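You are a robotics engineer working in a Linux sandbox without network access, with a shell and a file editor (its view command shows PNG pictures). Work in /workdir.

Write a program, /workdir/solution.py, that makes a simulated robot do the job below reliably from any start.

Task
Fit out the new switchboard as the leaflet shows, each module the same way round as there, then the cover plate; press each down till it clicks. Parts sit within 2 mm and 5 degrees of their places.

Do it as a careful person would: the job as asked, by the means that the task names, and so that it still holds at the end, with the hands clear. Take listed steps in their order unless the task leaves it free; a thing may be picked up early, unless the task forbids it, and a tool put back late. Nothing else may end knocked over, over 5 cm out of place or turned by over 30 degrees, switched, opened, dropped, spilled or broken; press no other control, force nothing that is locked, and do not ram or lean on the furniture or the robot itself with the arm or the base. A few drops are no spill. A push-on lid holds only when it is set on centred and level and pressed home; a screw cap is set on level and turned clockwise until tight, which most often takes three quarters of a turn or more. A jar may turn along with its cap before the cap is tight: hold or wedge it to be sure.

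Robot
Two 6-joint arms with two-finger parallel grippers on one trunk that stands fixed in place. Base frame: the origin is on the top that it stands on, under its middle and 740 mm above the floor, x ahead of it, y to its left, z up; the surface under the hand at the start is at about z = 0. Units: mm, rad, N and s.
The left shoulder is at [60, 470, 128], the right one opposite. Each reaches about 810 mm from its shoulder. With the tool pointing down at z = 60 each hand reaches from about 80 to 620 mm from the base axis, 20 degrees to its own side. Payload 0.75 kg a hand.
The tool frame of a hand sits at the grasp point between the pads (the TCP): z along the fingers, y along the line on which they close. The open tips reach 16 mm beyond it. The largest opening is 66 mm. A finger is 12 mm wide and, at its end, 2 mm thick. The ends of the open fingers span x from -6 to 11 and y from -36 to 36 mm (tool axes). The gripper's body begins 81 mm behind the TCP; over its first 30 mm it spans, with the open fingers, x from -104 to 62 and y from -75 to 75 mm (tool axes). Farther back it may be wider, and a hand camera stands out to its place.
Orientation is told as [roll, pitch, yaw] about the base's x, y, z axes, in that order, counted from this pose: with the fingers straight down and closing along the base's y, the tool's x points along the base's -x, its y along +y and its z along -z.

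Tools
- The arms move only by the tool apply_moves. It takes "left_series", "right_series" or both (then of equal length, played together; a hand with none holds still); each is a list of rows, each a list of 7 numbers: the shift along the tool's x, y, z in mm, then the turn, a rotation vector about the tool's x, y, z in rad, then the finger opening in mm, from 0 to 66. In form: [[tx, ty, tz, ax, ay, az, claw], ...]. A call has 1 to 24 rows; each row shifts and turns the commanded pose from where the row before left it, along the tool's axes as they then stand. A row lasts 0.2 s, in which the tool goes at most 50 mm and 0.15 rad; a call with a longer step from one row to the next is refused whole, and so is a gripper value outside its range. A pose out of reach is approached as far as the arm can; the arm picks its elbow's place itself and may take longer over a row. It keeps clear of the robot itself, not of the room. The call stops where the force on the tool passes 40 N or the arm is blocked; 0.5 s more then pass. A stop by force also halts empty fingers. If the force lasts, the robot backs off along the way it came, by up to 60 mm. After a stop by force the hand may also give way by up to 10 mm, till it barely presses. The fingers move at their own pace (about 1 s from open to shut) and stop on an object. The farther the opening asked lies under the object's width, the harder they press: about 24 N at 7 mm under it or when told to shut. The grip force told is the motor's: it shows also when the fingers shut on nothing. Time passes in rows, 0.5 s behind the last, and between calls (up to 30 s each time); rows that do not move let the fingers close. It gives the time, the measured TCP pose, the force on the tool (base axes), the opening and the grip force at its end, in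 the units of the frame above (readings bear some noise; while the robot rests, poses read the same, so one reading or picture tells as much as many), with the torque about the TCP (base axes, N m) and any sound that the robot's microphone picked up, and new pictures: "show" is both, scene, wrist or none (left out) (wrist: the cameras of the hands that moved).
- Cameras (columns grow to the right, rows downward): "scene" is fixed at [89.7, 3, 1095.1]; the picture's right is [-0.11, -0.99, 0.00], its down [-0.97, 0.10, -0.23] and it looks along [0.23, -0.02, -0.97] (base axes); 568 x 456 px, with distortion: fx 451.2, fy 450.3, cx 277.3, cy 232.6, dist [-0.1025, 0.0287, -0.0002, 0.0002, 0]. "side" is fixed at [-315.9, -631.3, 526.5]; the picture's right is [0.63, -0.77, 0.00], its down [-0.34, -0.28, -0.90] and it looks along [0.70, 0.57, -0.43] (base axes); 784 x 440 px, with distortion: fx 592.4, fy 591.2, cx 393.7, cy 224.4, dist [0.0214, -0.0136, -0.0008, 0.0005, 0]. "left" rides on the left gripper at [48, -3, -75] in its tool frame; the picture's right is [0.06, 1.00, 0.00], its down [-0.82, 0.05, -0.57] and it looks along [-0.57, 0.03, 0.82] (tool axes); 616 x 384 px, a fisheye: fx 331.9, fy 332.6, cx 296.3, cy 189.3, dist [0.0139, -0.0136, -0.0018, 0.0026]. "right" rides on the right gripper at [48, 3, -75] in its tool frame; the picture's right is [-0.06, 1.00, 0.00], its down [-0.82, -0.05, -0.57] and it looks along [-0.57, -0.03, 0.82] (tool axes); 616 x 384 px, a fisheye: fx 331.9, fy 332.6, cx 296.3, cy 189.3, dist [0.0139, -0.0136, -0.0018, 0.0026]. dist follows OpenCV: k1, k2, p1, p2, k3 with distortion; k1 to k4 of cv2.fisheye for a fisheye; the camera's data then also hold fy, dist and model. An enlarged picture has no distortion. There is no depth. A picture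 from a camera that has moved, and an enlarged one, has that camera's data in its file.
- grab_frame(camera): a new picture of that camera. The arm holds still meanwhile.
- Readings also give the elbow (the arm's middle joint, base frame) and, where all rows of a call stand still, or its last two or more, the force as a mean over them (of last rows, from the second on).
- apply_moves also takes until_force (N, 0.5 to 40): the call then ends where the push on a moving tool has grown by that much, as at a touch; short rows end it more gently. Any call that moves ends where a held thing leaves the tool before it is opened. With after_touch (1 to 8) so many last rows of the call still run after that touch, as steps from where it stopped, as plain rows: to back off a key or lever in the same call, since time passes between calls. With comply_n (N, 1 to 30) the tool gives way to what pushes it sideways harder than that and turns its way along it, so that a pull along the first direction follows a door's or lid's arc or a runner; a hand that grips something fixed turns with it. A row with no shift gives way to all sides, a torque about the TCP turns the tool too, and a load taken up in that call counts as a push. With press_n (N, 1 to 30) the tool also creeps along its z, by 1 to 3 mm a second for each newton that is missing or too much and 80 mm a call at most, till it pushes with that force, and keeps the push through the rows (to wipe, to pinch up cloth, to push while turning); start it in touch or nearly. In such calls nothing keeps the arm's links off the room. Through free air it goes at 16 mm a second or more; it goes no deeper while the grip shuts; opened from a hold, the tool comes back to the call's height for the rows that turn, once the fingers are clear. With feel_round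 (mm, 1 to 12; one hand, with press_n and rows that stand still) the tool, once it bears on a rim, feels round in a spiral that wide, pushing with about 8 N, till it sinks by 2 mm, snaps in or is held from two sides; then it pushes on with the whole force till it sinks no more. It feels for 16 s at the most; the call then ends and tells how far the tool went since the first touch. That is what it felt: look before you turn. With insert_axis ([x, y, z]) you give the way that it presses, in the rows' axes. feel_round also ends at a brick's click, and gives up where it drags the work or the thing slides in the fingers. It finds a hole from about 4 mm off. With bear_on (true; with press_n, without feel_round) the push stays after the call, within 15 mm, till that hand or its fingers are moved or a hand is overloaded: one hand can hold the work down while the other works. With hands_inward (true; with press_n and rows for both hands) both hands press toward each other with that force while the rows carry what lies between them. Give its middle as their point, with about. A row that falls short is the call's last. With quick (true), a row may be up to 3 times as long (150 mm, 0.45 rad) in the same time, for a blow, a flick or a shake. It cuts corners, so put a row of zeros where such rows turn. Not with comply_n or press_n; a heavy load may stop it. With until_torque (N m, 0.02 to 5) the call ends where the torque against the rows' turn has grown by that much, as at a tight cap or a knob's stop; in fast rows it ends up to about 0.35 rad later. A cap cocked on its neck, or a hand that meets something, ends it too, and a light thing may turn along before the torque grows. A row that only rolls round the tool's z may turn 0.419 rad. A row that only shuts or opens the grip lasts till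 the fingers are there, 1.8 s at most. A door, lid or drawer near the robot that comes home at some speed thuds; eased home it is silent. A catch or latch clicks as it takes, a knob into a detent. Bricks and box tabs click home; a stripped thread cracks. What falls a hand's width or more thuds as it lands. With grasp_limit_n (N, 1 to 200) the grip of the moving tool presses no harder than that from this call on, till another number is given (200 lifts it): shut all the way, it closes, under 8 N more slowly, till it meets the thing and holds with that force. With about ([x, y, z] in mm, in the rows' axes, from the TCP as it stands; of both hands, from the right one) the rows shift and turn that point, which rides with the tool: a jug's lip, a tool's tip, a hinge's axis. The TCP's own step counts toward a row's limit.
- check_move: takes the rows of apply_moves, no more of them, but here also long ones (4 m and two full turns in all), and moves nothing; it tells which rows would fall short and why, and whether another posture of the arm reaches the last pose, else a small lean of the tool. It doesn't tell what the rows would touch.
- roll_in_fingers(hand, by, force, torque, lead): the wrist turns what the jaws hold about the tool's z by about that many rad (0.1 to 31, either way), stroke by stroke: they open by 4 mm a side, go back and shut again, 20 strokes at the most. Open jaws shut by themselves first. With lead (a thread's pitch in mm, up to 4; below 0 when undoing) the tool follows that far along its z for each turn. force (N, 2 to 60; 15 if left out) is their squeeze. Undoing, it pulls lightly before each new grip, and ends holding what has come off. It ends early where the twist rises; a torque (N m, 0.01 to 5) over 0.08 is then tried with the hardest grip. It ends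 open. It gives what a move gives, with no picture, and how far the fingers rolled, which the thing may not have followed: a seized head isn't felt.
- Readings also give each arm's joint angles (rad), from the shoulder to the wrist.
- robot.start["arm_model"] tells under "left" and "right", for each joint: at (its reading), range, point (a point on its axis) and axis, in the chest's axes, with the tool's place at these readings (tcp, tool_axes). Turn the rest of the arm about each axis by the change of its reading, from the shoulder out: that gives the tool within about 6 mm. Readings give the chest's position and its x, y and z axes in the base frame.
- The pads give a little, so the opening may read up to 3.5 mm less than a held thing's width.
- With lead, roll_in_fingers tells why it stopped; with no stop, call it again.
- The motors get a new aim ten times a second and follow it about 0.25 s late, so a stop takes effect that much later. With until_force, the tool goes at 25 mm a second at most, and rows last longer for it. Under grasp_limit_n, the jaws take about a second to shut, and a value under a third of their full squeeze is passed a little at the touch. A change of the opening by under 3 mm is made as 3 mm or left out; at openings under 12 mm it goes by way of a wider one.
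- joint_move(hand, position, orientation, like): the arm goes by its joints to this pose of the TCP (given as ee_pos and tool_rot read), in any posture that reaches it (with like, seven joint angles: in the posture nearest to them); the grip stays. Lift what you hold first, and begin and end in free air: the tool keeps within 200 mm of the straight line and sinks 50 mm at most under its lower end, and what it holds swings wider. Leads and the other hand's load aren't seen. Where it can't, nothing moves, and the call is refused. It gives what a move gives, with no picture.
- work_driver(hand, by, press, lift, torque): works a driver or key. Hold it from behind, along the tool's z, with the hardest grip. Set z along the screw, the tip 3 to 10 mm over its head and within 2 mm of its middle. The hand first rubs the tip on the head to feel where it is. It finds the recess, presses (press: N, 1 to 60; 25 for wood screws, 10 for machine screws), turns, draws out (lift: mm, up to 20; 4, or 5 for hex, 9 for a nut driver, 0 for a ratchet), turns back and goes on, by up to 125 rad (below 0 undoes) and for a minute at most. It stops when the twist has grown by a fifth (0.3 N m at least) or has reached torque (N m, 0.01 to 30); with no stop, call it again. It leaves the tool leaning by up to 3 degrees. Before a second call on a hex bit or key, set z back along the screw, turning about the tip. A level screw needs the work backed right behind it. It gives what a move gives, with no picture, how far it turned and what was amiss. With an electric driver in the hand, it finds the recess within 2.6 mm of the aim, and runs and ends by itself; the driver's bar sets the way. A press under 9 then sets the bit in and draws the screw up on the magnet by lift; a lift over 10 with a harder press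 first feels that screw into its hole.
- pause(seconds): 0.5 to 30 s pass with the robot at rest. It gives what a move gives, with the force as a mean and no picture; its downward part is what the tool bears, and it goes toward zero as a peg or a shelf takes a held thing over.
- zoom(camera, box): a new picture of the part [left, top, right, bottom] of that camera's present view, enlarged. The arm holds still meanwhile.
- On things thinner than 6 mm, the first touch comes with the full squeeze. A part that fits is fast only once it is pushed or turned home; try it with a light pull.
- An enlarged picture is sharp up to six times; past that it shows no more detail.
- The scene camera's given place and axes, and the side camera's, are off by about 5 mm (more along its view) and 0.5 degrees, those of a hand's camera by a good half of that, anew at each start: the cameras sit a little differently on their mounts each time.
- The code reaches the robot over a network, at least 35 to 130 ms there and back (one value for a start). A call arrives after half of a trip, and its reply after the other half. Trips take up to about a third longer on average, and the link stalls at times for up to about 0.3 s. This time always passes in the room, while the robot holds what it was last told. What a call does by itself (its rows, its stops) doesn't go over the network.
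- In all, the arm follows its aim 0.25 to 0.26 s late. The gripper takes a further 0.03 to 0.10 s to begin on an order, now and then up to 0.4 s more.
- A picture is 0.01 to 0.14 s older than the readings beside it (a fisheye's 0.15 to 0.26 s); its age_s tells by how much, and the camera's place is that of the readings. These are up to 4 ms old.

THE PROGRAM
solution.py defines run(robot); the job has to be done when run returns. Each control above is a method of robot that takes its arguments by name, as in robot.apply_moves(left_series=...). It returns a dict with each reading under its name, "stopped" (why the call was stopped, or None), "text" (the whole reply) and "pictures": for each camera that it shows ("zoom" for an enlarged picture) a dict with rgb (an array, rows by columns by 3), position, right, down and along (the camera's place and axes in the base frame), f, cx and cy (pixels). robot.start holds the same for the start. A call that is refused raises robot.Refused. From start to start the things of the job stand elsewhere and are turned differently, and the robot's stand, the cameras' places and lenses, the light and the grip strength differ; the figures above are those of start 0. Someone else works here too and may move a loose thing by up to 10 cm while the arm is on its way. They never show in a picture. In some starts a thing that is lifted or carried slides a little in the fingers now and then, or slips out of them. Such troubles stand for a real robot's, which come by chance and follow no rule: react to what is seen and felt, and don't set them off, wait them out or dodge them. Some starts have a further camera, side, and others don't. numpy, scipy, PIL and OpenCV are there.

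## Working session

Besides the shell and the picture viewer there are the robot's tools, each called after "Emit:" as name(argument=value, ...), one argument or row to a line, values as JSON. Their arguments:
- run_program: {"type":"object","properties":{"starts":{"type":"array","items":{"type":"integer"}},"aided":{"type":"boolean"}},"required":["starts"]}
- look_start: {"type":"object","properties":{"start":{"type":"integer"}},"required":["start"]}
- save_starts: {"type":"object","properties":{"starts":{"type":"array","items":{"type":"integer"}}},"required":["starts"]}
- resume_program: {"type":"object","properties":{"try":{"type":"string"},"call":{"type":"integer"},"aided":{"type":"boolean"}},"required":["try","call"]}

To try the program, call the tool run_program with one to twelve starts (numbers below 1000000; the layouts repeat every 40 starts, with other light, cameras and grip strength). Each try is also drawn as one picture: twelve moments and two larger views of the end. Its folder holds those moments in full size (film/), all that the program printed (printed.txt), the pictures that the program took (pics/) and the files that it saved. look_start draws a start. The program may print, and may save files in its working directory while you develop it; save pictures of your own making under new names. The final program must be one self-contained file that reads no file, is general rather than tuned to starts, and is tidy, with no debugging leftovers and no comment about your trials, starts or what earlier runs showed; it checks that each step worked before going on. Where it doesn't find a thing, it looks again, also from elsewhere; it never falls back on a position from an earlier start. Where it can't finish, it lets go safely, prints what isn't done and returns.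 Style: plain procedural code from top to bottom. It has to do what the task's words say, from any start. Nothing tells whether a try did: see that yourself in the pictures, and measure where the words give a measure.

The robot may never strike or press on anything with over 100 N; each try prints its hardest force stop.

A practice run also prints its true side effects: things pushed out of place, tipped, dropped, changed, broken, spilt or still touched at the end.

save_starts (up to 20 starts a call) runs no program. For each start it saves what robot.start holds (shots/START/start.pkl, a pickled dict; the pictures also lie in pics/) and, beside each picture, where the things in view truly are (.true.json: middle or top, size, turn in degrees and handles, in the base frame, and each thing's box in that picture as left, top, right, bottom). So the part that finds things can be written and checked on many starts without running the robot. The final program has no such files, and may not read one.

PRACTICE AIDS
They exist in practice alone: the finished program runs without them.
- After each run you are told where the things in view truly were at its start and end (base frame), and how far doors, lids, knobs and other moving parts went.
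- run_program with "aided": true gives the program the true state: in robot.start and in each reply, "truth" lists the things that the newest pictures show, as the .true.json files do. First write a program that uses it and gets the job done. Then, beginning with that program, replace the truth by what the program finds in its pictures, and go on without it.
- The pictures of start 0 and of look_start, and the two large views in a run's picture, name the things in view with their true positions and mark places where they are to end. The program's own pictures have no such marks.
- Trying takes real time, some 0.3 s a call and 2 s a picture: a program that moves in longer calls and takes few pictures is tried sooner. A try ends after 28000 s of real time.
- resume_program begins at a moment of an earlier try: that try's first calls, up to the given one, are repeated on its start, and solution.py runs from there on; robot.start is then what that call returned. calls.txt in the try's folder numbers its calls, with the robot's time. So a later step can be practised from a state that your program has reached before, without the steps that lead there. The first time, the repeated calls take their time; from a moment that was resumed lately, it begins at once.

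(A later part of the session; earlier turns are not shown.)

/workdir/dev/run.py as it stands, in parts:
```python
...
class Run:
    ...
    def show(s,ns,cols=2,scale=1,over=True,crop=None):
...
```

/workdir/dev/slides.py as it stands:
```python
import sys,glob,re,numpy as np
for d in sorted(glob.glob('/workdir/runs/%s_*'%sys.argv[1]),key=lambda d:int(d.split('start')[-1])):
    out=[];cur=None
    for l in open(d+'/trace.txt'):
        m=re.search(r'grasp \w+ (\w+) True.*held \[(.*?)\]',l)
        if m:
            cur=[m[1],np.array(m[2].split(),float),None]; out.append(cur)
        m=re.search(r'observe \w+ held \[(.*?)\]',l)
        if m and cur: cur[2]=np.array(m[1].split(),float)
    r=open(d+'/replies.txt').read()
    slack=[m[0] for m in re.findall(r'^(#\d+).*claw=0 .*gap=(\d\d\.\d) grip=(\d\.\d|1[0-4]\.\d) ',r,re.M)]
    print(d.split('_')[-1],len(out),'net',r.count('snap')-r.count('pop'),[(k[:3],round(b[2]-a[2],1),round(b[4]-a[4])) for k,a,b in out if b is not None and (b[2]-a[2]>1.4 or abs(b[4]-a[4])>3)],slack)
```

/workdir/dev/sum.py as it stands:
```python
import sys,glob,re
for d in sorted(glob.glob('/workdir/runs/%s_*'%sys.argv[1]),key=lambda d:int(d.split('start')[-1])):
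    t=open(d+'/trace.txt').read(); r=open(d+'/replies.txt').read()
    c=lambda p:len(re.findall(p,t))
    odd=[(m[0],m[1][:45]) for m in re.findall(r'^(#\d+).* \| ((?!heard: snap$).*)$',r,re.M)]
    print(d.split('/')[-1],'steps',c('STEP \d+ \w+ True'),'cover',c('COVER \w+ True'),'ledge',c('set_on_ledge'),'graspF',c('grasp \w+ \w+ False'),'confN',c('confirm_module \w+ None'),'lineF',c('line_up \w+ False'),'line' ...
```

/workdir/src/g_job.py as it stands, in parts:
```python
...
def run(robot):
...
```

Emit:
run_program(
  starts=[4,8,10,14,15,18,21,24,25,28,37,39],
)

```text
start 4: the program ran to its end; ended at 498 s after 450 calls; force stops 0; side effects: none; picture: runs/020_start4/film.png
truly, at the start (base frame, mm): switchboard box middle [315.0, -15.0, 24.0], turned 9.0 degrees; white switch module middle [417.0, 384.0, 20.0], turned -89.0 degrees; white switch module middle [332.0, 222.0, 20.0], turned -89.0 degrees; white switch module middle [418.0, 278.0, 20.0], turned -89.0 degrees; white switch module middle [331.0, 383.0, 20.0], turned -89.0 degrees; fan regulator module middle [333.0, 162.0, 24.0], turned -89.0 degrees; pilot lamp module middle [417.0, 331.0, 19.0], turned -89.0 degrees; red switch module middle [332.0, 277.0, 20.0], turned -89.0 degrees; socket module middle [419.0, 163.0, 18.0], turned -89.0 degrees; charger module middle [418.0, 223.0, 18.0], turned -89.0 degrees; blank module middle [331.0, 330.0, 18.0], turned -89.0 degrees; cover plate middle [316.0, -434.0, 22.0], turned -82.0 degrees; module tray middle [375.0, 269.0, 6.0], turned -89.0 degrees; switchboard leaflet middle [630.0, -60.0, 133.0], turned -89.0 degrees; cover tray middle [322.0, -336.0, 9.0], turned -74.0 degrees
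truly, at the end (base frame, mm): switchboard box middle [315.0, -15.0, 24.0], turned 9.0 degrees; white switch module middle [299.0, 9.0, 45.0], turned 10.0 degrees; white switch module middle [276.0, 6.0, 45.0], turned 9.0 degrees; white switch module middle [253.0, 2.0, 45.0], turned 9.0 degrees; white switch module middle [323.0, 13.0, 45.0], turned 9.0 degrees; fan regulator module middle [357.0, 19.0, 49.0], turned 9.0 degrees; pilot lamp module middle [264.0, -63.0, 44.0], turned 9.0 degrees; red switch module middle [287.0, -60.0, 45.0], turned 9.0 degrees; socket module middle [322.0, -54.0, 43.0], turned 9.0 degrees; charger module middle [356.0, -48.0, 43.0], turned 9.0 degrees; blank module middle [380.0, -45.0, 43.0], turned 9.0 degrees; cover plate middle [316.0, -21.0, 51.0], turned -171.0 degrees; cover tray middle [329.0, -333.0, 9.0], turned -73.0 degrees; module tray middle [375.0, 269.0, 6.0], turned -89.0 degrees; folded yellow baby t-shirt middle [270.0, -755.0, 30.0], turned -89.0 degrees; folded yellow baby t-shirt middle [278.0, -752.0, 10.0], turned -91.0 degrees

start 8: the program ran to its end; ended at 493 s after 460 calls; force stops 0; side effects: none; picture: runs/020_start8/film.png
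truly, at the start (base frame, mm): switchboard box middle [363.0, -27.0, 24.0], turned -100.0 degrees; white switch module middle [419.0, 410.0, 20.0], turned -87.0 degrees; white switch module middle [340.0, 245.0, 20.0], turned -87.0 degrees; white switch module middle [424.0, 304.0, 20.0], turned -87.0 degrees; white switch module middle [333.0, 406.0, 20.0], turned -87.0 degrees; fan regulator module middle [343.0, 186.0, 24.0], turned -87.0 degrees; pilot lamp module middle [421.0, 357.0, 19.0], turned -87.0 degrees; red switch module middle [338.0, 300.0, 20.0], turned -87.0 degrees; socket module middle [429.0, 189.0, 18.0], turned -87.0 degrees; charger module middle [426.0, 249.0, 18.0], turned -87.0 degrees; blank module middle [335.0, 353.0, 18.0], turned -87.0 degrees; cover plate middle [331.0, -430.0, 21.0], turned 179.0 degrees; module tray middle [381.0, 293.0, 6.0], turned -87.0 degrees; switchboard leaflet middle [617.0, -16.0, 133.0], turned -90.0 degrees; cover tray middle [384.0, -362.0, 9.0], turned -100.0 degrees
truly, at the end (base frame, mm): switchboard box middle [363.0, -27.0, 24.0], turned -100.0 degrees; white switch module middle [395.0, 3.0, 45.0], turned -100.0 degrees; white switch module middle [399.0, 26.0, 45.0], turned -100.0 degrees; white switch module middle [387.0, -43.0, 45.0], turned -100.0 degrees; white switch module middle [391.0, -20.0, 45.0], turned -100.0 degrees; fan regulator module middle [381.0, -78.0, 49.0], turned -100.0 degrees; pilot lamp module middle [334.0, 37.0, 44.0], turned -100.0 degrees; red switch module middle [330.0, 14.0, 45.0], turned -100.0 degrees; socket module middle [324.0, -20.0, 43.0], turned -100.0 degrees; charger module middle [318.0, -55.0, 43.0], turned -100.0 degrees; blank module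 middle [314.0, -78.0, 43.0], turned -100.0 degrees; cover plate middle [357.0, -26.0, 51.0], turned 80.0 degrees; cover tray middle [386.0, -357.0, 9.0], turned -100.0 degrees; module tray middle [381.0, 293.0, 6.0], turned -87.0 degrees; folded yellow baby t-shirt middle [270.0, -755.0, 30.0], turned -89.0 degrees; folded yellow baby t-shirt middle [278.0, -752.0, 10.0], turned -91.0 degrees

start 10: the program ran to its end; ended at 590 s after 524 calls; force stops 0; side effects: none; picture: runs/020_start10/film.png
truly, at the start (base frame, mm): switchboard box middle [326.0, -13.0, 24.0], turned 5.0 degrees; white switch module middle [430.0, 412.0, 20.0], turned -98.0 degrees; white switch module middle [322.0, 265.0, 20.0], turned -98.0 degrees; white switch module middle [415.0, 307.0, 20.0], turned -98.0 degrees; white switch module middle [345.0, 424.0, 20.0], turned -98.0 degrees; fan regulator module middle [314.0, 206.0, 24.0], turned -98.0 degrees; pilot lamp module middle [423.0, 360.0, 19.0], turned -98.0 degrees; red switch module middle [330.0, 319.0, 20.0], turned -98.0 degrees; socket module middle [399.0, 193.0, 18.0], turned -98.0 degrees; charger module middle [407.0, 253.0, 18.0], turned -98.0 degrees; blank module middle [337.0, 372.0, 18.0], turned -98.0 degrees; cover plate middle [294.0, -336.0, 20.0], turned -96.0 degrees; module tray middle [371.0, 304.0, 6.0], turned -98.0 degrees; switchboard leaflet middle [620.0, 20.0, 133.0], turned -90.0 degrees; cover tray middle [344.0, -304.0, 9.0], turned -100.0 degrees
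truly, at the end (base frame, mm): switchboard box middle [326.0, -12.0, 24.0], turned 5.0 degrees; white switch module middle [312.0, 14.0, 45.0], turned 5.0 degrees; white switch module middle [335.0, 16.0, 45.0], turned 5.0 degrees; white switch module middle [288.0, 12.0, 45.0], turned 5.0 degrees; white switch module middle [265.0, 10.0, 45.0], turned 5.0 degrees; fan regulator module middle [370.0, 19.0, 49.0], turned 5.0 degrees; pilot lamp module middle [270.0, -56.0, 44.0], turned 5.0 degrees; red switch module middle [294.0, -54.0, 45.0], turned 5.0 degrees; socket module middle [329.0, -51.0, 43.0], turned 5.0 degrees; charger module middle [364.0, -48.0, 43.0], turned 5.0 degrees; blank module middle [387.0, -46.0, 43.0], turned 5.0 degrees; cover plate middle [326.0, -18.0, 51.0], turned -175.0 degrees; cover tray middle [344.0, -304.0, 9.0], turned -100.0 degrees; module tray middle [371.0, 304.0, 6.0], turned -98.0 degrees; folded yellow baby t-shirt middle [270.0, -705.0, 30.0], turned -89.0 degrees; folded yellow baby t-shirt middle [278.0, -702.0, 10.0], turned -91.0 degrees

start 14: the program ran to its end; ended at 466 s after 428 calls; force stops 0; side effects: none; picture: runs/020_start14/film.png
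truly, at the start (base frame, mm): switchboard box middle [259.0, 3.0, 24.0], turned -180.0 degrees; white switch module middle [344.0, 436.0, 20.0], turned -102.0 degrees; white switch module middle [226.0, 296.0, 20.0], turned -102.0 degrees; white switch module middle [322.0, 332.0, 20.0], turned -102.0 degrees; white switch module middle [260.0, 454.0, 20.0], turned -102.0 degrees; fan regulator module middle [213.0, 238.0, 24.0], turned -102.0 degrees; pilot lamp module middle [333.0, 384.0, 19.0], turned -102.0 degrees; red switch module middle [238.0, 350.0, 20.0], turned -102.0 degrees; socket module middle [297.0, 220.0, 18.0], turned -102.0 degrees; charger module middle [310.0, 278.0, 18.0], turned -102.0 degrees; blank module middle [249.0, 402.0, 18.0], turned -102.0 degrees; cover plate middle [240.0, -385.0, 22.0], turned 115.0 degrees; module tray middle [278.0, 332.0, 6.0], turned -102.0 degrees; cover tray middle [262.0, -289.0, 9.0], turned -84.0 degrees; folded yellow baby t-shirt middle [170.0, -705.0, 30.0], turned -89.0 degrees; folded yellow baby t-shirt middle [178.0, -702.0, 10.0], turned -91.0 degrees
truly, at the end (base frame, mm): switchboard box middle [259.0, 3.0, 24.0], turned -180.0 degrees; white switch module middle [317.0, -24.0, 45.0], turned -180.0 degrees; white switch module middle [247.0, -24.0, 45.0], turned -180.0 degrees; white switch module middle [294.0, -24.0, 45.0], turned -180.0 degrees; white switch module middle [270.0, -24.0, 45.0], turned -180.0 degrees; fan regulator module middle [212.0, -24.0, 49.0], turned -180.0 degrees; pilot lamp module middle [317.0, 42.0, 44.0], turned -180.0 degrees; red switch module middle [294.0, 42.0, 45.0], turned -180.0 degrees; socket module middle [259.0, 42.0, 43.0], turned -180.0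 degrees; charger module middle [223.0, 42.0, 43.0], turned 180.0 degrees; blank module middle [200.0, 42.0, 43.0], turned -180.0 degrees; cover plate middle [259.0, 9.0, 51.0], turned -180.0 degrees; module tray middle [278.0, 332.0, 6.0], turned -102.0 degrees; cover tray middle [262.0, -289.0, 9.0], turned -84.0 degrees; folded yellow baby t-shirt middle [170.0, -705.0, 30.0], turned -89.0 degrees; folded yellow baby t-shirt middle [178.0, -702.0, 10.0], turned -91.0 degrees

start 15: the program ran to its end; ended at 665 s after 619 calls; force stops 0; side effects: none; picture: runs/020_start15/film.png
truly, at the start (base frame, mm): switchboard box middle [286.0, 20.0, 24.0], turned 130.0 degrees; white switch module middle [396.0, 440.0, 20.0], turned -98.0 degrees; white switch module middle [287.0, 293.0, 20.0], turned -98.0 degrees; white switch module middle [380.0, 335.0, 20.0], turned -98.0 degrees; white switch module middle [311.0, 453.0, 20.0], turned -98.0 degrees; fan regulator module middle [279.0, 234.0, 24.0], turned -98.0 degrees; pilot lamp module middle [388.0, 388.0, 19.0], turned -98.0 degrees; red switch module middle [295.0, 348.0, 20.0], turned -98.0 degrees; socket module middle [364.0, 222.0, 18.0], turned -98.0 degrees; charger module middle [372.0, 281.0, 18.0], turned -98.0 degrees; blank module middle [303.0, 400.0, 18.0], turned -98.0 degrees; cover plate middle [299.0, -343.0, 20.0], turned 65.0 degrees; cover tray middle [300.0, -292.0, 9.0], turned -80.0 degrees; module tray middle [337.0, 333.0, 6.0], turned -98.0 degrees; folded yellow baby t-shirt middle [220.0, -705.0, 30.0], turned -89.0 degrees; folded yellow baby t-shirt middle [228.0, -702.0, 10.0], turned -91.0 degrees
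truly, at the end (base frame, mm): switchboard box middle [286.0, 20.0, 24.0], turned 130.0 degrees; white switch module middle [273.0, -6.0, 45.0], turned 130.0 degrees; white switch module middle [304.0, -42.0, 45.0], turned 130.0 degrees; white switch module middle [289.0, -24.0, 45.0], turned 130.0 degrees; white switch module middle [258.0, 12.0, 45.0], turned 130.0 degrees; fan regulator module middle [236.0, 39.0, 49.0], turned 130.0 degrees; pilot lamp module middle [354.0, 0.0, 44.0], turned 130.0 degrees; red switch module middle [339.0, 18.0, 45.0], turned 130.0 degrees; socket module middle [316.0, 45.0, 43.0], turned 130.0 degrees; charger module middle [294.0, 72.0, 43.0], turned 130.0 degrees; blank module middle [278.0, 90.0, 43.0], turned 130.0 degrees; cover plate middle [291.0, 24.0, 51.0], turned 130.0 degrees; module tray middle [337.0, 333.0, 6.0], turned -98.0 degrees; cover tray middle [301.0, -292.0, 9.0], turned -80.0 degrees; folded yellow baby t-shirt middle [220.0, -705.0, 30.0], turned -89.0 degrees; folded yellow baby t-shirt middle [228.0, -702.0, 10.0], turned -91.0 degrees

start 18: the program ran to its end; ended at 510 s after 469 calls; force stops 0; side effects: none; picture: runs/020_start18/film.png
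truly, at the start (base frame, mm): switchboard box middle [275.0, 59.0, 24.0], turned -11.0 degrees; white switch module middle [303.0, 454.0, 20.0], turned -85.0 degrees; white switch module middle [231.0, 286.0, 20.0], turned -85.0 degrees; white switch module middle [312.0, 349.0, 20.0], turned -85.0 degrees; white switch module middle [217.0, 446.0, 20.0], turned -85.0 degrees; fan regulator module middle [237.0, 226.0, 24.0], turned -85.0 degrees; pilot lamp module middle [307.0, 401.0, 19.0], turned -85.0 degrees; red switch module middle [227.0, 341.0, 20.0], turned -85.0 degrees; socket module middle [322.0, 234.0, 18.0], turned -85.0 degrees; charger module middle [317.0, 294.0, 18.0], turned -85.0 degrees; blank module middle [222.0, 394.0, 18.0], turned -85.0 degrees; cover plate middle [223.0, -304.0, 19.0], turned -155.0 degrees; module tray middle [270.0, 336.0, 6.0], turned -85.0 degrees; cover tray middle [243.0, -255.0, 9.0], turned -93.0 degrees; folded yellow baby t-shirt middle [170.0, -705.0, 30.0], turned -89.0 degrees; folded yellow baby t-shirt middle [178.0, -702.0, 10.0], turned -91.0 degrees
truly, at the end (base frame, mm): switchboard box middle [275.0, 59.0, 24.0], turned -11.0 degrees; white switch module middle [292.0, 83.0, 45.0], turned -11.0 degrees; white switch module middle [269.0, 88.0, 45.0], turned -11.0 degrees; white switch module middle [222.0, 96.0, 45.0], turned -10.0 degrees; white switch module middle [246.0, 92.0, 45.0], turned -11.0 degrees; fan regulator module middle [326.0, 77.0, 49.0], turned -11.0 degrees; pilot lamp module middle [210.0, 32.0, 44.0], turned -11.0 degrees; red switch module middle [233.0, 27.0, 45.0], turned -11.0 degrees; socket module middle [268.0, 21.0, 43.0], turned -11.0 degrees; charger module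 middle [303.0, 14.0, 43.0], turned -11.0 degrees; blank module middle [326.0, 10.0, 43.0], turned -11.0 degrees; cover plate middle [274.0, 53.0, 51.0], turned 169.0 degrees; module tray middle [270.0, 336.0, 6.0], turned -85.0 degrees; cover tray middle [243.0, -255.0, 9.0], turned -93.0 degrees; folded yellow baby t-shirt middle [170.0, -705.0, 30.0], turned -89.0 degrees; folded yellow baby t-shirt middle [178.0, -702.0, 10.0], turned -91.0 degrees

start 21: the program ran to its end; ended at 578 s after 467 calls; force stops 0; side effects: none; picture: runs/020_start21/film.png
truly, at the start (base frame, mm): switchboard box middle [368.0, -45.0, 24.0], turned 91.0 degrees; white switch module middle [450.0, 377.0, 20.0], turned -91.0 degrees; white switch module middle [362.0, 217.0, 20.0], turned -91.0 degrees; white switch module middle [449.0, 271.0, 20.0], turned -91.0 degrees; white switch module middle [364.0, 378.0, 20.0], turned -91.0 degrees; fan regulator module middle [362.0, 157.0, 24.0], turned -91.0 degrees; pilot lamp module middle [449.0, 324.0, 19.0], turned -91.0 degrees; red switch module middle [363.0, 272.0, 20.0], turned -91.0 degrees; socket module middle [447.0, 156.0, 18.0], turned -91.0 degrees; charger module middle [448.0, 216.0, 18.0], turned -91.0 degrees; blank module middle [363.0, 325.0, 18.0], turned -91.0 degrees; cover plate middle [285.0, -330.0, 21.0], turned 3.0 degrees; module tray middle [405.0, 263.0, 6.0], turned -91.0 degrees; switchboard leaflet middle [632.0, -73.0, 133.0], turned -90.0 degrees; cover tray middle [336.0, -334.0, 9.0], turned -112.0 degrees
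truly, at the end (base frame, mm): switchboard box middle [368.0, -45.0, 24.0], turned 91.0 degrees; white switch module middle [341.0, -34.0, 45.0], turned 91.0 degrees; white switch module middle [342.0, -81.0, 45.0], turned 91.0 degrees; white switch module middle [341.0, -57.0, 45.0], turned 91.0 degrees; white switch module middle [342.0, -105.0, 45.0], turned 91.0 degrees; fan regulator module middle [340.0, 1.0, 49.0], turned 91.0 degrees; pilot lamp module middle [408.0, -103.0, 44.0], turned 91.0 degrees; red switch module middle [408.0, -79.0, 45.0], turned 91.0 degrees; socket module middle [407.0, -44.0, 43.0], turned 91.0 degrees; charger module middle [406.0, -9.0, 43.0], turned 91.0 degrees; blank module middle [405.0, 15.0, 43.0], turned 91.0 degrees; cover plate middle [374.0, -45.0, 51.0], turned 91.0 degrees; cover tray middle [336.0, -334.0, 9.0], turned -112.0 degrees; module tray middle [406.0, 263.0, 6.0], turned -91.0 degrees; folded yellow baby t-shirt middle [270.0, -755.0, 30.0], turned -89.0 degrees; folded yellow baby t-shirt middle [278.0, -752.0, 10.0], turned -91.0 degrees

start 24: the program ran to its end; ended at 498 s after 461 calls; force stops 0; side effects: none; picture: runs/020_start24/film.png
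truly, at the start (base frame, mm): switchboard box middle [244.0, 23.0, 24.0], turned -106.0 degrees; white switch module middle [410.0, 451.0, 20.0], turned -82.0 degrees; white switch module middle [348.0, 280.0, 20.0], turned -82.0 degrees; white switch module middle [425.0, 347.0, 20.0], turned -82.0 degrees; white switch module middle [325.0, 439.0, 20.0], turned -82.0 degrees; fan regulator module middle [357.0, 220.0, 24.0], turned -82.0 degrees; pilot lamp module middle [418.0, 399.0, 19.0], turned -82.0 degrees; red switch module middle [340.0, 334.0, 20.0], turned -82.0 degrees; socket module middle [442.0, 233.0, 18.0], turned -82.0 degrees; charger module middle [433.0, 292.0, 18.0], turned -82.0 degrees; blank module middle [333.0, 387.0, 18.0], turned -82.0 degrees; cover plate middle [268.0, -351.0, 21.0], turned -159.0 degrees; module tray middle [384.0, 331.0, 6.0], turned -82.0 degrees; cover tray middle [316.0, -272.0, 9.0], turned -89.0 degrees; folded yellow baby t-shirt middle [270.0, -705.0, 30.0], turned -89.0 degrees; folded yellow baby t-shirt middle [278.0, -702.0, 10.0], turned -91.0 degrees
truly, at the end (base frame, mm): switchboard box middle [244.0, 23.0, 24.0], turned -106.0 degrees; white switch module middle [273.0, 27.0, 45.0], turned -106.0 degrees; white switch module middle [287.0, 72.0, 45.0], turned -106.0 degrees; white switch module middle [280.0, 49.0, 45.0], turned -106.0 degrees; white switch module middle [267.0, 4.0, 45.0], turned -106.0 degrees; fan regulator module middle [257.0, -30.0, 49.0], turned -107.0 degrees; pilot lamp module middle [223.0, 91.0, 44.0], turned -107.0 degrees; red switch module middle [217.0, 68.0, 45.0], turned -106.0 degrees; socket module middle [207.0, 34.0, 43.0], turned -107.0 degrees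; charger module middle [197.0, 0.0, 43.0], turned -106.0 degrees; blank module middle [190.0, -22.0, 43.0], turned -106.0 degrees; cover plate middle [238.0, 25.0, 51.0], turned -106.0 degrees; module tray middle [384.0, 331.0, 6.0], turned -82.0 degrees; cover tray middle [315.0, -267.0, 9.0], turned -90.0 degrees; folded yellow baby t-shirt middle [270.0, -705.0, 30.0], turned -89.0 degrees; folded yellow baby t-shirt middle [278.0, -702.0, 10.0], turned -91.0 degrees

start 25: the program ran to its end; ended at 550 s after 461 calls; force stops 0; side effects: none; picture: runs/020_start25/film.png
truly, at the start (base frame, mm): switchboard box middle [261.0, 21.0, 24.0], turned -165.0 degrees; white switch module middle [316.0, 442.0, 20.0], turned -89.0 degrees; white switch module middle [234.0, 279.0, 20.0], turned -89.0 degrees; white switch module middle [318.0, 336.0, 20.0], turned -89.0 degrees; white switch module middle [230.0, 440.0, 20.0], turned -89.0 degrees; fan regulator module middle [235.0, 219.0, 24.0], turned -89.0 degrees; pilot lamp module middle [317.0, 389.0, 19.0], turned -89.0 degrees; red switch module middle [232.0, 334.0, 20.0], turned -89.0 degrees; socket module middle [321.0, 221.0, 18.0], turned -89.0 degrees; charger module middle [320.0, 281.0, 18.0], turned -89.0 degrees; blank module middle [231.0, 387.0, 18.0], turned -89.0 degrees; cover plate middle [175.0, -248.0, 22.0], turned 133.0 degrees; module tray middle [276.0, 326.0, 6.0], turned -89.0 degrees; cover tray middle [223.0, -253.0, 9.0], turned -85.0 degrees; folded yellow baby t-shirt middle [170.0, -705.0, 30.0], turned -89.0 degrees; folded yellow baby t-shirt middle [178.0, -702.0, 10.0], turned -91.0 degrees
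truly, at the end (base frame, mm): switchboard box middle [261.0, 21.0, 24.0], turned -166.0 degrees; white switch module middle [257.0, -8.0, 45.0], turned -165.0 degrees; white switch module middle [279.0, -2.0, 45.0], turned -165.0 degrees; white switch module middle [325.0, 10.0, 45.0], turned -166.0 degrees; white switch module middle [302.0, 4.0, 45.0], turned -165.0 degrees; fan regulator module middle [223.0, -17.0, 49.0], turned -165.0 degrees; pilot lamp module middle [308.0, 74.0, 44.0], turned -166.0 degrees; red switch module middle [286.0, 68.0, 45.0], turned -165.0 degrees; socket module middle [252.0, 59.0, 43.0], turned -165.0 degrees; charger module middle [217.0, 50.0, 43.0], turned -166.0 degrees; blank module middle [195.0, 44.0, 43.0], turned -166.0 degrees; cover plate middle [260.0, 27.0, 51.0], turned -166.0 degrees; module tray middle [276.0, 326.0, 6.0], turned -89.0 degrees; cover tray middle [223.0, -253.0, 9.0], turned -85.0 degrees; folded yellow baby t-shirt middle [170.0, -705.0, 30.0], turned -89.0 degrees; folded yellow baby t-shirt middle [178.0, -702.0, 10.0], turned -91.0 degrees

start 28: the program ran to its end; ended at 539 s after 506 calls; force stops 0; side effects: none; picture: runs/020_start28/film.png
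truly, at the start (base frame, mm): switchboard box middle [306.0, 30.0, 24.0], turned -103.0 degrees; white switch module middle [376.0, 455.0, 20.0], turned -93.0 degrees; white switch module middle [281.0, 300.0, 20.0], turned -93.0 degrees; white switch module middle [370.0, 349.0, 20.0], turned -93.0 degrees; white switch module middle [291.0, 460.0, 20.0], turned -93.0 degrees; fan regulator module middle [277.0, 240.0, 24.0], turned -93.0 degrees; pilot lamp module middle [373.0, 402.0, 19.0], turned -93.0 degrees; red switch module middle [284.0, 354.0, 20.0], turned -93.0 degrees; socket module middle [363.0, 235.0, 18.0], turned -93.0 degrees; charger module middle [367.0, 294.0, 18.0], turned -93.0 degrees; blank module middle [287.0, 407.0, 18.0], turned -93.0 degrees; cover plate middle [182.0, -269.0, 18.0], turned -57.0 degrees; cover tray middle [271.0, -263.0, 9.0], turned -85.0 degrees; folded yellow baby t-shirt middle [220.0, -705.0, 30.0], turned -89.0 degrees; folded yellow baby t-shirt middle [228.0, -702.0, 10.0], turned -91.0 degrees; module tray middle [327.0, 343.0, 6.0], turned -93.0 degrees
truly, at the end (base frame, mm): switchboard box middle [306.0, 30.0, 24.0], turned -103.0 degrees; white switch module middle [340.0, 58.0, 45.0], turned -103.0 degrees; white switch module middle [335.0, 35.0, 45.0], turned -103.0 degrees; white switch module middle [345.0, 81.0, 45.0], turned -103.0 degrees; white switch module middle [330.0, 12.0, 45.0], turned -103.0 degrees; fan regulator module middle [322.0, -22.0, 49.0], turned -103.0 degrees; pilot lamp module middle [281.0, 96.0, 44.0], turned -103.0 degrees; red switch module middle [276.0, 73.0, 45.0], turned -103.0 degrees; socket module middle [268.0, 38.0, 43.0], turned -103.0 degrees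; charger module middle [261.0, 4.0, 43.0], turned -102.0 degrees; blank module middle [255.0, -19.0, 43.0], turned -102.0 degrees; cover plate middle [300.0, 31.0, 51.0], turned -102.0 degrees; module tray middle [327.0, 343.0, 6.0], turned -93.0 degrees; cover tray middle [272.0, -262.0, 9.0], turned -85.0 degrees; folded yellow baby t-shirt middle [220.0, -705.0, 30.0], turned -89.0 degrees; folded yellow baby t-shirt middle [228.0, -702.0, 10.0], turned -91.0 degrees

start 37: the program ran to its end; ended at 518 s after 443 calls; force stops 0; side effects: none; picture: runs/020_start37/film.png
truly, at the start (base frame, mm): switchboard box middle [204.0, 52.0, 24.0], turned -178.0 degrees; white switch module middle [334.0, 438.0, 20.0], turned -99.0 degrees; white switch module middle [225.0, 292.0, 20.0], turned -99.0 degrees; white switch module middle [318.0, 334.0, 20.0], turned -99.0 degrees; white switch module middle [249.0, 451.0, 20.0], turned -99.0 degrees; fan regulator module middle [216.0, 233.0, 24.0], turned -99.0 degrees; pilot lamp module middle [326.0, 386.0, 19.0], turned -99.0 degrees; red switch module middle [233.0, 347.0, 20.0], turned -99.0 degrees; socket module middle [301.0, 220.0, 18.0], turned -99.0 degrees; charger module middle [310.0, 279.0, 18.0], turned -99.0 degrees; blank module middle [241.0, 399.0, 18.0], turned -99.0 degrees; cover plate middle [262.0, -295.0, 22.0], turned 56.0 degrees; module tray middle [274.0, 331.0, 6.0], turned -99.0 degrees; folded yellow baby t-shirt middle [170.0, -705.0, 30.0], turned -89.0 degrees; folded yellow baby t-shirt middle [178.0, -702.0, 10.0], turned -91.0 degrees; cover tray middle [262.0, -207.0, 9.0], turned -87.0 degrees
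truly, at the end (base frame, mm): switchboard box middle [205.0, 52.0, 24.0], turned -178.0 degrees; white switch module middle [264.0, 27.0, 45.0], turned -178.0 degrees; white switch module middle [194.0, 24.0, 45.0], turned -178.0 degrees; white switch module middle [241.0, 26.0, 45.0], turned -178.0 degrees; white switch module middle [217.0, 25.0, 45.0], turned -178.0 degrees; fan regulator module middle [158.0, 23.0, 49.0], turned -178.0 degrees; pilot lamp module middle [262.0, 93.0, 44.0], turned -178.0 degrees; red switch module middle [238.0, 92.0, 45.0], turned -178.0 degrees; socket module middle [203.0, 91.0, 43.0], turned -178.0 degrees; charger module middle [168.0, 90.0, 43.0], turned -178.0 degrees; blank module middle [145.0, 89.0, 43.0], turned -178.0 degrees; cover plate middle [204.0, 58.0, 51.0], turned 2.0 degrees; module tray middle [274.0, 331.0, 6.0], turned -99.0 degrees; cover tray middle [262.0, -207.0, 9.0], turned -87.0 degrees; folded yellow baby t-shirt middle [170.0, -705.0, 30.0], turned -89.0 degrees; folded yellow baby t-shirt middle [178.0, -702.0, 10.0], turned -91.0 degrees

start 39: the program ran to its end; ended at 580 s after 502 calls; force stops 0; side effects: none; picture: runs/020_start39/film.png
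truly, at the start (base frame, mm): switchboard box middle [187.0, 13.0, 24.0], turned 3.0 degrees; white switch module middle [302.0, 434.0, 20.0], turned -91.0 degrees; white switch module middle [214.0, 274.0, 20.0], turned -91.0 degrees; white switch module middle [301.0, 328.0, 20.0], turned -91.0 degrees; white switch module middle [216.0, 435.0, 20.0], turned -91.0 degrees; fan regulator module middle [213.0, 214.0, 24.0], turned -91.0 degrees; pilot lamp module middle [301.0, 381.0, 19.0], turned -91.0 degrees; red switch module middle [215.0, 329.0, 20.0], turned -91.0 degrees; socket module middle [299.0, 213.0, 18.0], turned -91.0 degrees; charger module middle [300.0, 273.0, 18.0], turned -91.0 degrees; blank module middle [215.0, 382.0, 18.0], turned -91.0 degrees; cover plate middle [77.0, -224.0, 17.0], turned -54.0 degrees; module tray middle [257.0, 320.0, 6.0], turned -91.0 degrees; cover tray middle [178.0, -234.0, 9.0], turned -98.0 degrees; folded yellow baby t-shirt middle [120.0, -705.0, 30.0], turned -89.0 degrees; folded yellow baby t-shirt middle [128.0, -702.0, 10.0], turned -91.0 degrees
truly, at the end (base frame, mm): switchboard box middle [187.0, 13.0, 24.0], turned 3.0 degrees; white switch module middle [197.0, 41.0, 45.0], turned 3.0 degrees; white switch module middle [174.0, 39.0, 45.0], turned 3.0 degrees; white switch module middle [127.0, 37.0, 45.0], turned 3.0 degrees; white switch module middle [150.0, 38.0, 45.0], turned 3.0 degrees; fan regulator module middle [233.0, 42.0, 49.0], turned 3.0 degrees; pilot lamp module middle [130.0, -29.0, 44.0], turned 3.0 degrees; red switch module middle [154.0, -28.0, 45.0], turned 3.0 degrees; socket module middle [189.0, -26.0, 43.0], turned 3.0 degrees; charger module middle [224.0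, -24.0, 43.0], turned 3.0 degrees; blank module middle [248.0, -23.0, 43.0], turned 2.0 degrees; cover plate middle [187.0, 7.0, 51.0], turned 3.0 degrees; module tray middle [257.0, 320.0, 6.0], turned -91.0 degrees; cover tray middle [176.0, -236.0, 9.0], turned -98.0 degrees; folded yellow baby t-shirt middle [120.0, -705.0, 30.0], turned -89.0 degrees; folded yellow baby t-shirt middle [128.0, -702.0, 10.0], turned -91.0 degrees
```

```bash
cd /workdir && rm -rf dev/src_020 && cp -r src dev/src_020; python3 -W ignore dev/sum.py 020; python3 dev/slides.py 020 | sed 's/np.float64//g'; for d in runs/020_*; do echo "== $d $(cat $d/printed.txt | head -3 | cut -c1-100)"; grep -E "grasp \w+ \w+ False|observe False|put_back|press_on \w+ False|feed_in False|seat_height|cover_height|_cover \w+ False" $d/trace.txt | cut -c1-80 | tr '\n' ';'; echo; done
```

```text
020_start4 steps 10 cover 1 ledge 0 graspF 1 confN 3 lineF 0 line 12 feed 10 press 11 calls 450 obsF 0 putback 0 []
020_start8 steps 10 cover 1 ledge 0 graspF 1 confN 2 lineF 0 line 12 feed 10 press 11 calls 460 obsF 0 putback 0 [('#15', 'left hand out of reach, approached as far as ')]
020_start10 steps 10 cover 1 ledge 1 graspF 1 confN 3 lineF 0 line 13 feed 10 press 11 calls 524 obsF 0 putback 0 []
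020_start14 steps 10 cover 1 ledge 0 graspF 1 confN 0 lineF 0 line 12 feed 10 press 11 calls 428 obsF 0 putback 0 []
020_start15 steps 10 cover 1 ledge 3 graspF 7 confN 0 lineF 0 line 15 feed 10 press 11 calls 619 obsF 0 putback 0 []
020_start18 steps 10 cover 1 ledge 1 graspF 0 confN 1 lineF 0 line 13 feed 10 press 11 calls 469 obsF 0 putback 0 []
020_start21 steps 10 cover 1 ledge 2 graspF 0 confN 0 lineF 0 line 14 feed 10 press 10 calls 467 obsF 0 putback 0 [('#84', 'heard: pop')]
020_start24 steps 10 cover 1 ledge 0 graspF 1 confN 2 lineF 0 line 12 feed 10 press 11 calls 461 obsF 0 putback 0 []
020_start25 steps 10 cover 1 ledge 0 graspF 0 confN 2 lineF 0 line 12 feed 10 press 11 calls 461 obsF 0 putback 0 []
020_start28 steps 10 cover 1 ledge 0 graspF 1 confN 3 lineF 0 line 12 feed 10 press 11 calls 506 obsF 0 putback 0 []
020_start37 steps 10 cover 1 ledge 1 graspF 0 confN 0 lineF 0 line 13 feed 10 press 11 calls 443 obsF 0 putback 0 []
020_start39 steps 10 cover 1 ledge 1 graspF 2 confN 0 lineF 0 line 13 feed 10 press 11 calls 502 obsF 0 putback 0 [('#410', 'left hand out of reach, approached as far as ')]
start4 11 net 11 [] []
start8 11 net 11 [('soc', (10.1), 0)] []
start10 12 net 11 [] []
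start14 11 net 11 [('whi', (4.8), -1), ('whi', (2.5), -1)] []
start15 14 net 11 [] []
start18 12 net 11 [('whi', (2.3), 0), ('cov', (0.0), 20)] []
start21 13 net 11 [('whi', (1.9), 0), ('whi', (3.2), -1), ('soc', (1.5), -2)] []
start24 11 net 11 [('fan', (9.1), 1), ('red', (3.7), -1)] []
start25 11 net 11 [('whi', (2.8), -1)] []
start28 11 net 11 [] []
start37 12 net 11 [('whi', (1.9), 0)] []
start39 12 net 11 [('cha', (1.9), -2)] []
== runs/020_start10 
#33 grasp left white False gap 60.0 lean 0 held None;#514 cover_height right 1.3086678959273248 F=-4.7;
== runs/020_start14 
#243 grasp left red False gap 60.3 lean 0 held None;#417 cover_height right 1.6664966932151433 F=-5.2;
== runs/020_start15 
#229 grasp left pilot False gap 60.0 lean -7 held None;#240 grasp left pilot False gap 60.0 lean -7 held None;#278 grasp left pilot False gap 60.0 lean -7 held None;#289 grasp left pilot False gap 60.0 lean -7 held None;#330 grasp left pilot False gap 60.0 lean -7 held None;#341 grasp left pilot False gap 60.0 lean -7 held None;#538 grasp left blank False gap 59.6 lean 0 held None;#607 cover_height right 2.166582237125654 F=-0.3;
== runs/020_start18 
#454 cover_height right 1.9737912252444787 F=2.3;
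== runs/020_start21 
#456 cover_height right 1.5867416208378209 F=-5.1;
== runs/020_start24 
#320 grasp left charger False gap 60.3 lean -7 held None;#451 cover_height right 2.404720704555259 F=-4.4;
== runs/020_start25 
#449 cover_height right 1.89954301517478 F=-4.6;
== runs/020_start28 
#148 grasp left white False gap 59.9 lean 0 held None;#495 cover_height right 2.9953131393192574 F=-4.6;
== runs/020_start37 
#432 cover_height right 1.2123097977394808 F=-3.5;
== runs/020_start39 
#178 grasp left white False gap 60.5 lean 0 held None;#413 grasp left blank False gap 59.4 lean -15 held None;#491 cover_height right 1.5679989597504247 F=-4.7;
== runs/020_start4 
#33 grasp left white False gap 59.8 lean 0 held None;#439 cover_height right 2.022152766987226 F=-5.1;
== runs/020_start8 
#245 grasp left red False gap 59.7 lean 0 held None;#449 cover_height right 2.300214825599605 F=-4.0;
```

```bash
cd /workdir && awk '{n=substr($1,2)+0; if (n>=214 && n<=385) print}' runs/020_start15/trace.txt | grep -E "pilot|plan|grasp|confirm" | grep -v "find in" | cut -c1-130 | awk 'NR<=24 || /plan|grasp/' | head -70; sed -n 72,90p runs/020_start21/replies.txt | grep -E "apply|heard" | sed -E 's/ w=[^ ]* apply_moves//; s/ q=\[[^]]*\]//' | cut -c1-160;  awk '{n=substr($1,2)+0; if (n>=72 && n<=90) print}' runs/020_start21/trace.txt | grep -v "   fi" | cut -c1-130
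```

```text
#218 plan direct 0.1 None
#222 confirm_module left [382.8 388.7  20.5  -0.2   0.4 -98.6] F=-0.2
#222 plan direct 0.1 None
#225    fit pilot 0.93/m0.74/157 [383.  388.7  21.2  -0.3   0.4 -98.8]
#228    fit pilot 0.83/m0.33/142 [382.8 388.5  21.4  -0.2   0.4 -98.7]
#229 grasp left pilot False gap 60.0 lean -7 held None
#229 plan direct 0.1 None
#233 confirm_module left [383.1 388.6  20.5  -0.2   0.4 -98.9] F=2.1
#233 plan direct 0.1 None
#236    fit pilot 0.91/m0.62/153 [383.  388.7  21.4  -0.2   0.4 -98.7]
#239    fit pilot 0.84/m0.33/143 [382.9 388.5  21.6  -0.2   0.3 -98.8]
#240 grasp left pilot False gap 60.0 lean -7 held None
#240 plan direct 0.1 None
#244 confirm_module left [382.9 388.9  20.5  -0.3   0.5 -98.7] F=-0.4
#244 plan lengthwise to left 5.1 [ 95. -45.]
#247    fit pilot 0.95/m1.00/159 [382.9 388.5  21.3  -0.2   0.3 -98.8]
#250    fit pilot 0.97/m0.88/162 [382.8 388.6  21.3   0.    0.5 -98.8]
#253    fit pilot 0.85/m0.38/143 [382.9 388.5  21.4  -0.3   0.4 -98.7]
#254 grasp left pilot True gap 43.2 lean 0 held [   0.2    0.    -5.1   -0.2   -0.  -180. ]
#258    fit pilot 0.91/m0.76/129 [261.9 127.6 100.2  -0.5   0.  130.3]
#258    fit pilot 0.91/m0.76/129 [261.9 127.6 100.2  -0.5   0.  130.3]
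#258    fit pilot 0.23/m0.05/34 [261.9 127.6  97.5  -0.3  -0.2 130.3]
#258    fit pilot 0.20/m0.36/29 [261.8 127.7  93.6  -0.5   0.3 130.2]
#258    fit pilot 0.24/m0.01/36 [261.7 127.8  92.8  -0.5   0.9 130.3]
#267 plan direct 0.1 None
#271 plan direct 0.1 None
#278 grasp left pilot False gap 60.0 lean -7 held None
#278 plan direct 0.1 None
#282 plan direct 0.1 None
#289 grasp left pilot False gap 60.0 lean -7 held None
#289 plan direct 0.1 None
#293 plan lengthwise to left 5.1 [ 95. -45.]
#303 grasp left pilot True gap 43.2 lean 0 held [ -0.2   0.   -6.7  -0.    0.  180. ]
#316 plan direct 0.1 None
#320 plan direct 0.1 None
#330 grasp left pilot False gap 60.0 lean -7 held None
#330 plan direct 0.1 None
#334 plan direct 0.1 None
#341 grasp left pilot False gap 60.0 lean -7 held None
#341 plan direct 0.1 None
#345 plan lengthwise to left 5.1 [ 95. -45.]
#355 grasp left pilot True gap 43.2 lean 0 held [  -0.4    0.1   -7.1   -0.5    0.  -179.8]
#368 plan direct 0.1 None
#372 plan direct 0.1 None
#379 grasp left pilot True gap 43.2 lean -7 held [ -0.2  -0.   -5.1   0.2  -7.2 180. ]
#74 t=97.6 left rows=2 claw=0 p=[338.8, -79.5, 90.3] rot=[0.032, -0.457, -1.571] F=[3.4, -7.4, -3.4] gap=42.8 grip=33.1
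#77 t=101.3 left rows=9 claw=0 p=[342.1, -83.1, 94.2] rot=[0.03, -0.398, -1.571] F=[-7.9, 15.5, -2.2] gap=42.8 grip=32.6
#78 t=102.3 left rows=2 claw=0 p=[340.3, -83.0, 88.7] rot=[0.021, -0.387, -1.567] F=[-7.5, 13.8, -1.9] gap=42.8 grip=33.6
#79 t=103.6 left rows=3 claw=0 p=[341.3, -83.1, 84.5] rot=[0.03, -0.387, -1.576] F=[2.9, -2.0, 3.1] gap=42.8 grip=32.8
#80 t=104.6 left rows=2 claw=0 p=[340.5, -82.1, 79.3] rot=[0.028, -0.383, -1.573] F=[2.1, -2.5, 4.1] gap=42.8 grip=32.7
#81 t=105.4 left rows=1 claw=0 p=[340.2, -82.6, 78.2] rot=[0.026, -0.382, -1.571] F=[-2.7, 5.4, 2.8] gap=42.8 grip=32.6
#82 t=106.2 left rows=1 claw=0 p=[340.3, -82.6, 74.2] rot=[0.019, -0.384, -1.567] F=[1.1, -3.0, 3.4] gap=42.8 grip=32.9
#83 t=107.4 left rows=3 claw=0 p=[340.6, -82.7, 72.9] rot=[0.026, -0.395, -1.567] F=[0.9, 0.2, 14.7] gap=42.8 grip=32.4
#84 t=108.7 left rows=3 claw=0 p=[340.8, -82.3, 64.1] rot=[0.028, -0.39, -1.569] F=[0.9, -0.3, 15.6] gap=42.8 grip=32.8 | heard: pop
#85 t=109.5 left rows=1 claw=0 p=[340.6, -82.3, 63.9] rot=[0.03, -0.389, -1.573] F=[0.3, -1.1, 12.8] gap=42.8 grip=32.8 | heard: snap
#86 t=111.3 left rows=1 claw=54 p=[338.9, -83.0, 64.0] rot=[0.028, -0.389, -1.573] F=[1.5, -2.8, 1.0] gap=53.8 grip=0.0 | heard: snap
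#87 t=112.9 left rows=3 claw=60 p=[339.4, -82.1, 107.5] rot=[0.021, -0.367, -1.573] F=[-1.2, 2.3, -4.1] gap=59.8 grip=0.1
#88 t=118.3 left rows=24 claw=60 p=[450.8, 258.5, 119.7] rot=[-0.033, -0.272, 1.553] F=[11.4, -7.5, -0.4] gap=59.8 grip=0.1
#73 observe True held [ -0.9  -0.    2.1  -0.2 -27.2 180. ] at [-33.1  33.7  20.3   0.3  -0.9   0.2]
#74 hold_over 29.0 -> [ 1.2  1.3 27.8  0.1 -0.2  0.1] F=-3.4
#76 observe True held [  -1.3   -0.1    0.9   -0.6  -22.6 -180. ] at [-34.1  34.1  29.4  -0.3   4.4   0.3]
#76 line_up left True F=-4.4
#77 hold_over 23.4 -> [-1.  -1.6 32.5 -0.3  0.9  0. ] F=-2.2
#78 hold_over 26.5 -> [-0.7  0.4 27.   0.2  0.2  0.1] F=-1.9
#79 hold_over 21.0 -> [-0.9 -0.8 22.8 -0.3  0.2 -0.2] F=3.1
#80 hold_over 18.0 -> [ 0.2 -0.1 17.5 -0.2  0.  -0.1] F=4.1
#81 hold_over 14.0 -> [-0.3  0.3 16.4 -0.1 -0.1  0. ] F=2.8
#82 hold_over 12.9 -> [-0.4  0.2 12.5  0.3  0.   0.1] F=3.4
#82 feed_in True
#83 hold_over 1.0 -> [-0.7 -0.3 11.2 -0.1  0.7  0.3] F=14.7
#84 hold_over 1.0 -> [-0.2 -0.6  2.3 -0.2  0.4  0.3] F=15.6
#86 insert_module left True F=1.0
#86 seat_module left 0.0 F=1.0
#86 fit_module STEP 1 left True
#86 plan direct 1.6 None
#90 confirm_module left [445.1 266.5  22.1   0.4   0.4 -90.6] F=-1.1
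#90 plan direct 1.6 None
```

```bash
cd /workdir && awk '/STEP 9/{f=1} f' runs/020_start18/trace.txt | grep -v "   fi" | cut -c1-130; cat > /tmp/a.py <<'E'
exec(open('/workdir/dev/run.py').read()); R=Run('020_start15'); ns=[n for n in R.V if 214<n<241]; print(ns); R.show(ns[1:5],2,1)
E
python3 -W ignore /tmp/a.py
```

```text
#416 fit_module STEP 9 left True
#416 press_loose left left F=3.3
#432 grasp right cover True gap 20.0 lean -7 held [ 0.7 -0.  -2.9 -0.2 -7.4  0.3]
#438 hold_over 80.0 -> [-0.4 -0.4 74.1 -0.4 -0.1 -0.1] F=-5.8
#440 observe True held [ 0.7 -0.  -2.9 -0.2 -7.4  0.3] at [-0.5  1.9 73.9 -0.5 -0.  -0.2]
#441 hold_over 40.0 -> [ 2.8  1.7 38.6  0.2  0.2 -0.1] F=3.5
#443 observe True held [-0.8  0.  -2.9 -0.3 12.3  0.2] at [  2.6   0.8  38.3   0.6 -19.8  -0.4]
#444 hold_over 40.0 -> [ 1.8 -1.6 41.9 -0.1 -0.7  0.6] F=-4.7
#446 observe True held [-0.9  0.  -2.9 -0.3 12.2  0.3] at [ 2.  -1.3 42.5 -0.3 -0.3  0.6]
#446 line_up right True F=-3.9
#446 carry_cover right True F=-3.9
#447 hold_over 19.0 -> [ 0.3 -0.7 14.5 -0.6  0.2 -0.1] F=0.5
#449 observe True held [-0.7 -0.  -2.9 -0.3 12.2  0.2] at [ 0.1 -0.6 14.4 -0.3  0.5 -0.1]
#449 line_up right True F=-0.1
#450 lay_cover right True F=0.2
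#454 cover_height right 1.9737912252444787 F=2.3
#466 press_on right True F=-2.4
#466 seat_cover right True F=-2.4
#466 fit_cover COVER right True
#466 press_loose right right F=-2.4
[215, 218, 222, 225, 228, 233, 236, 239]
```

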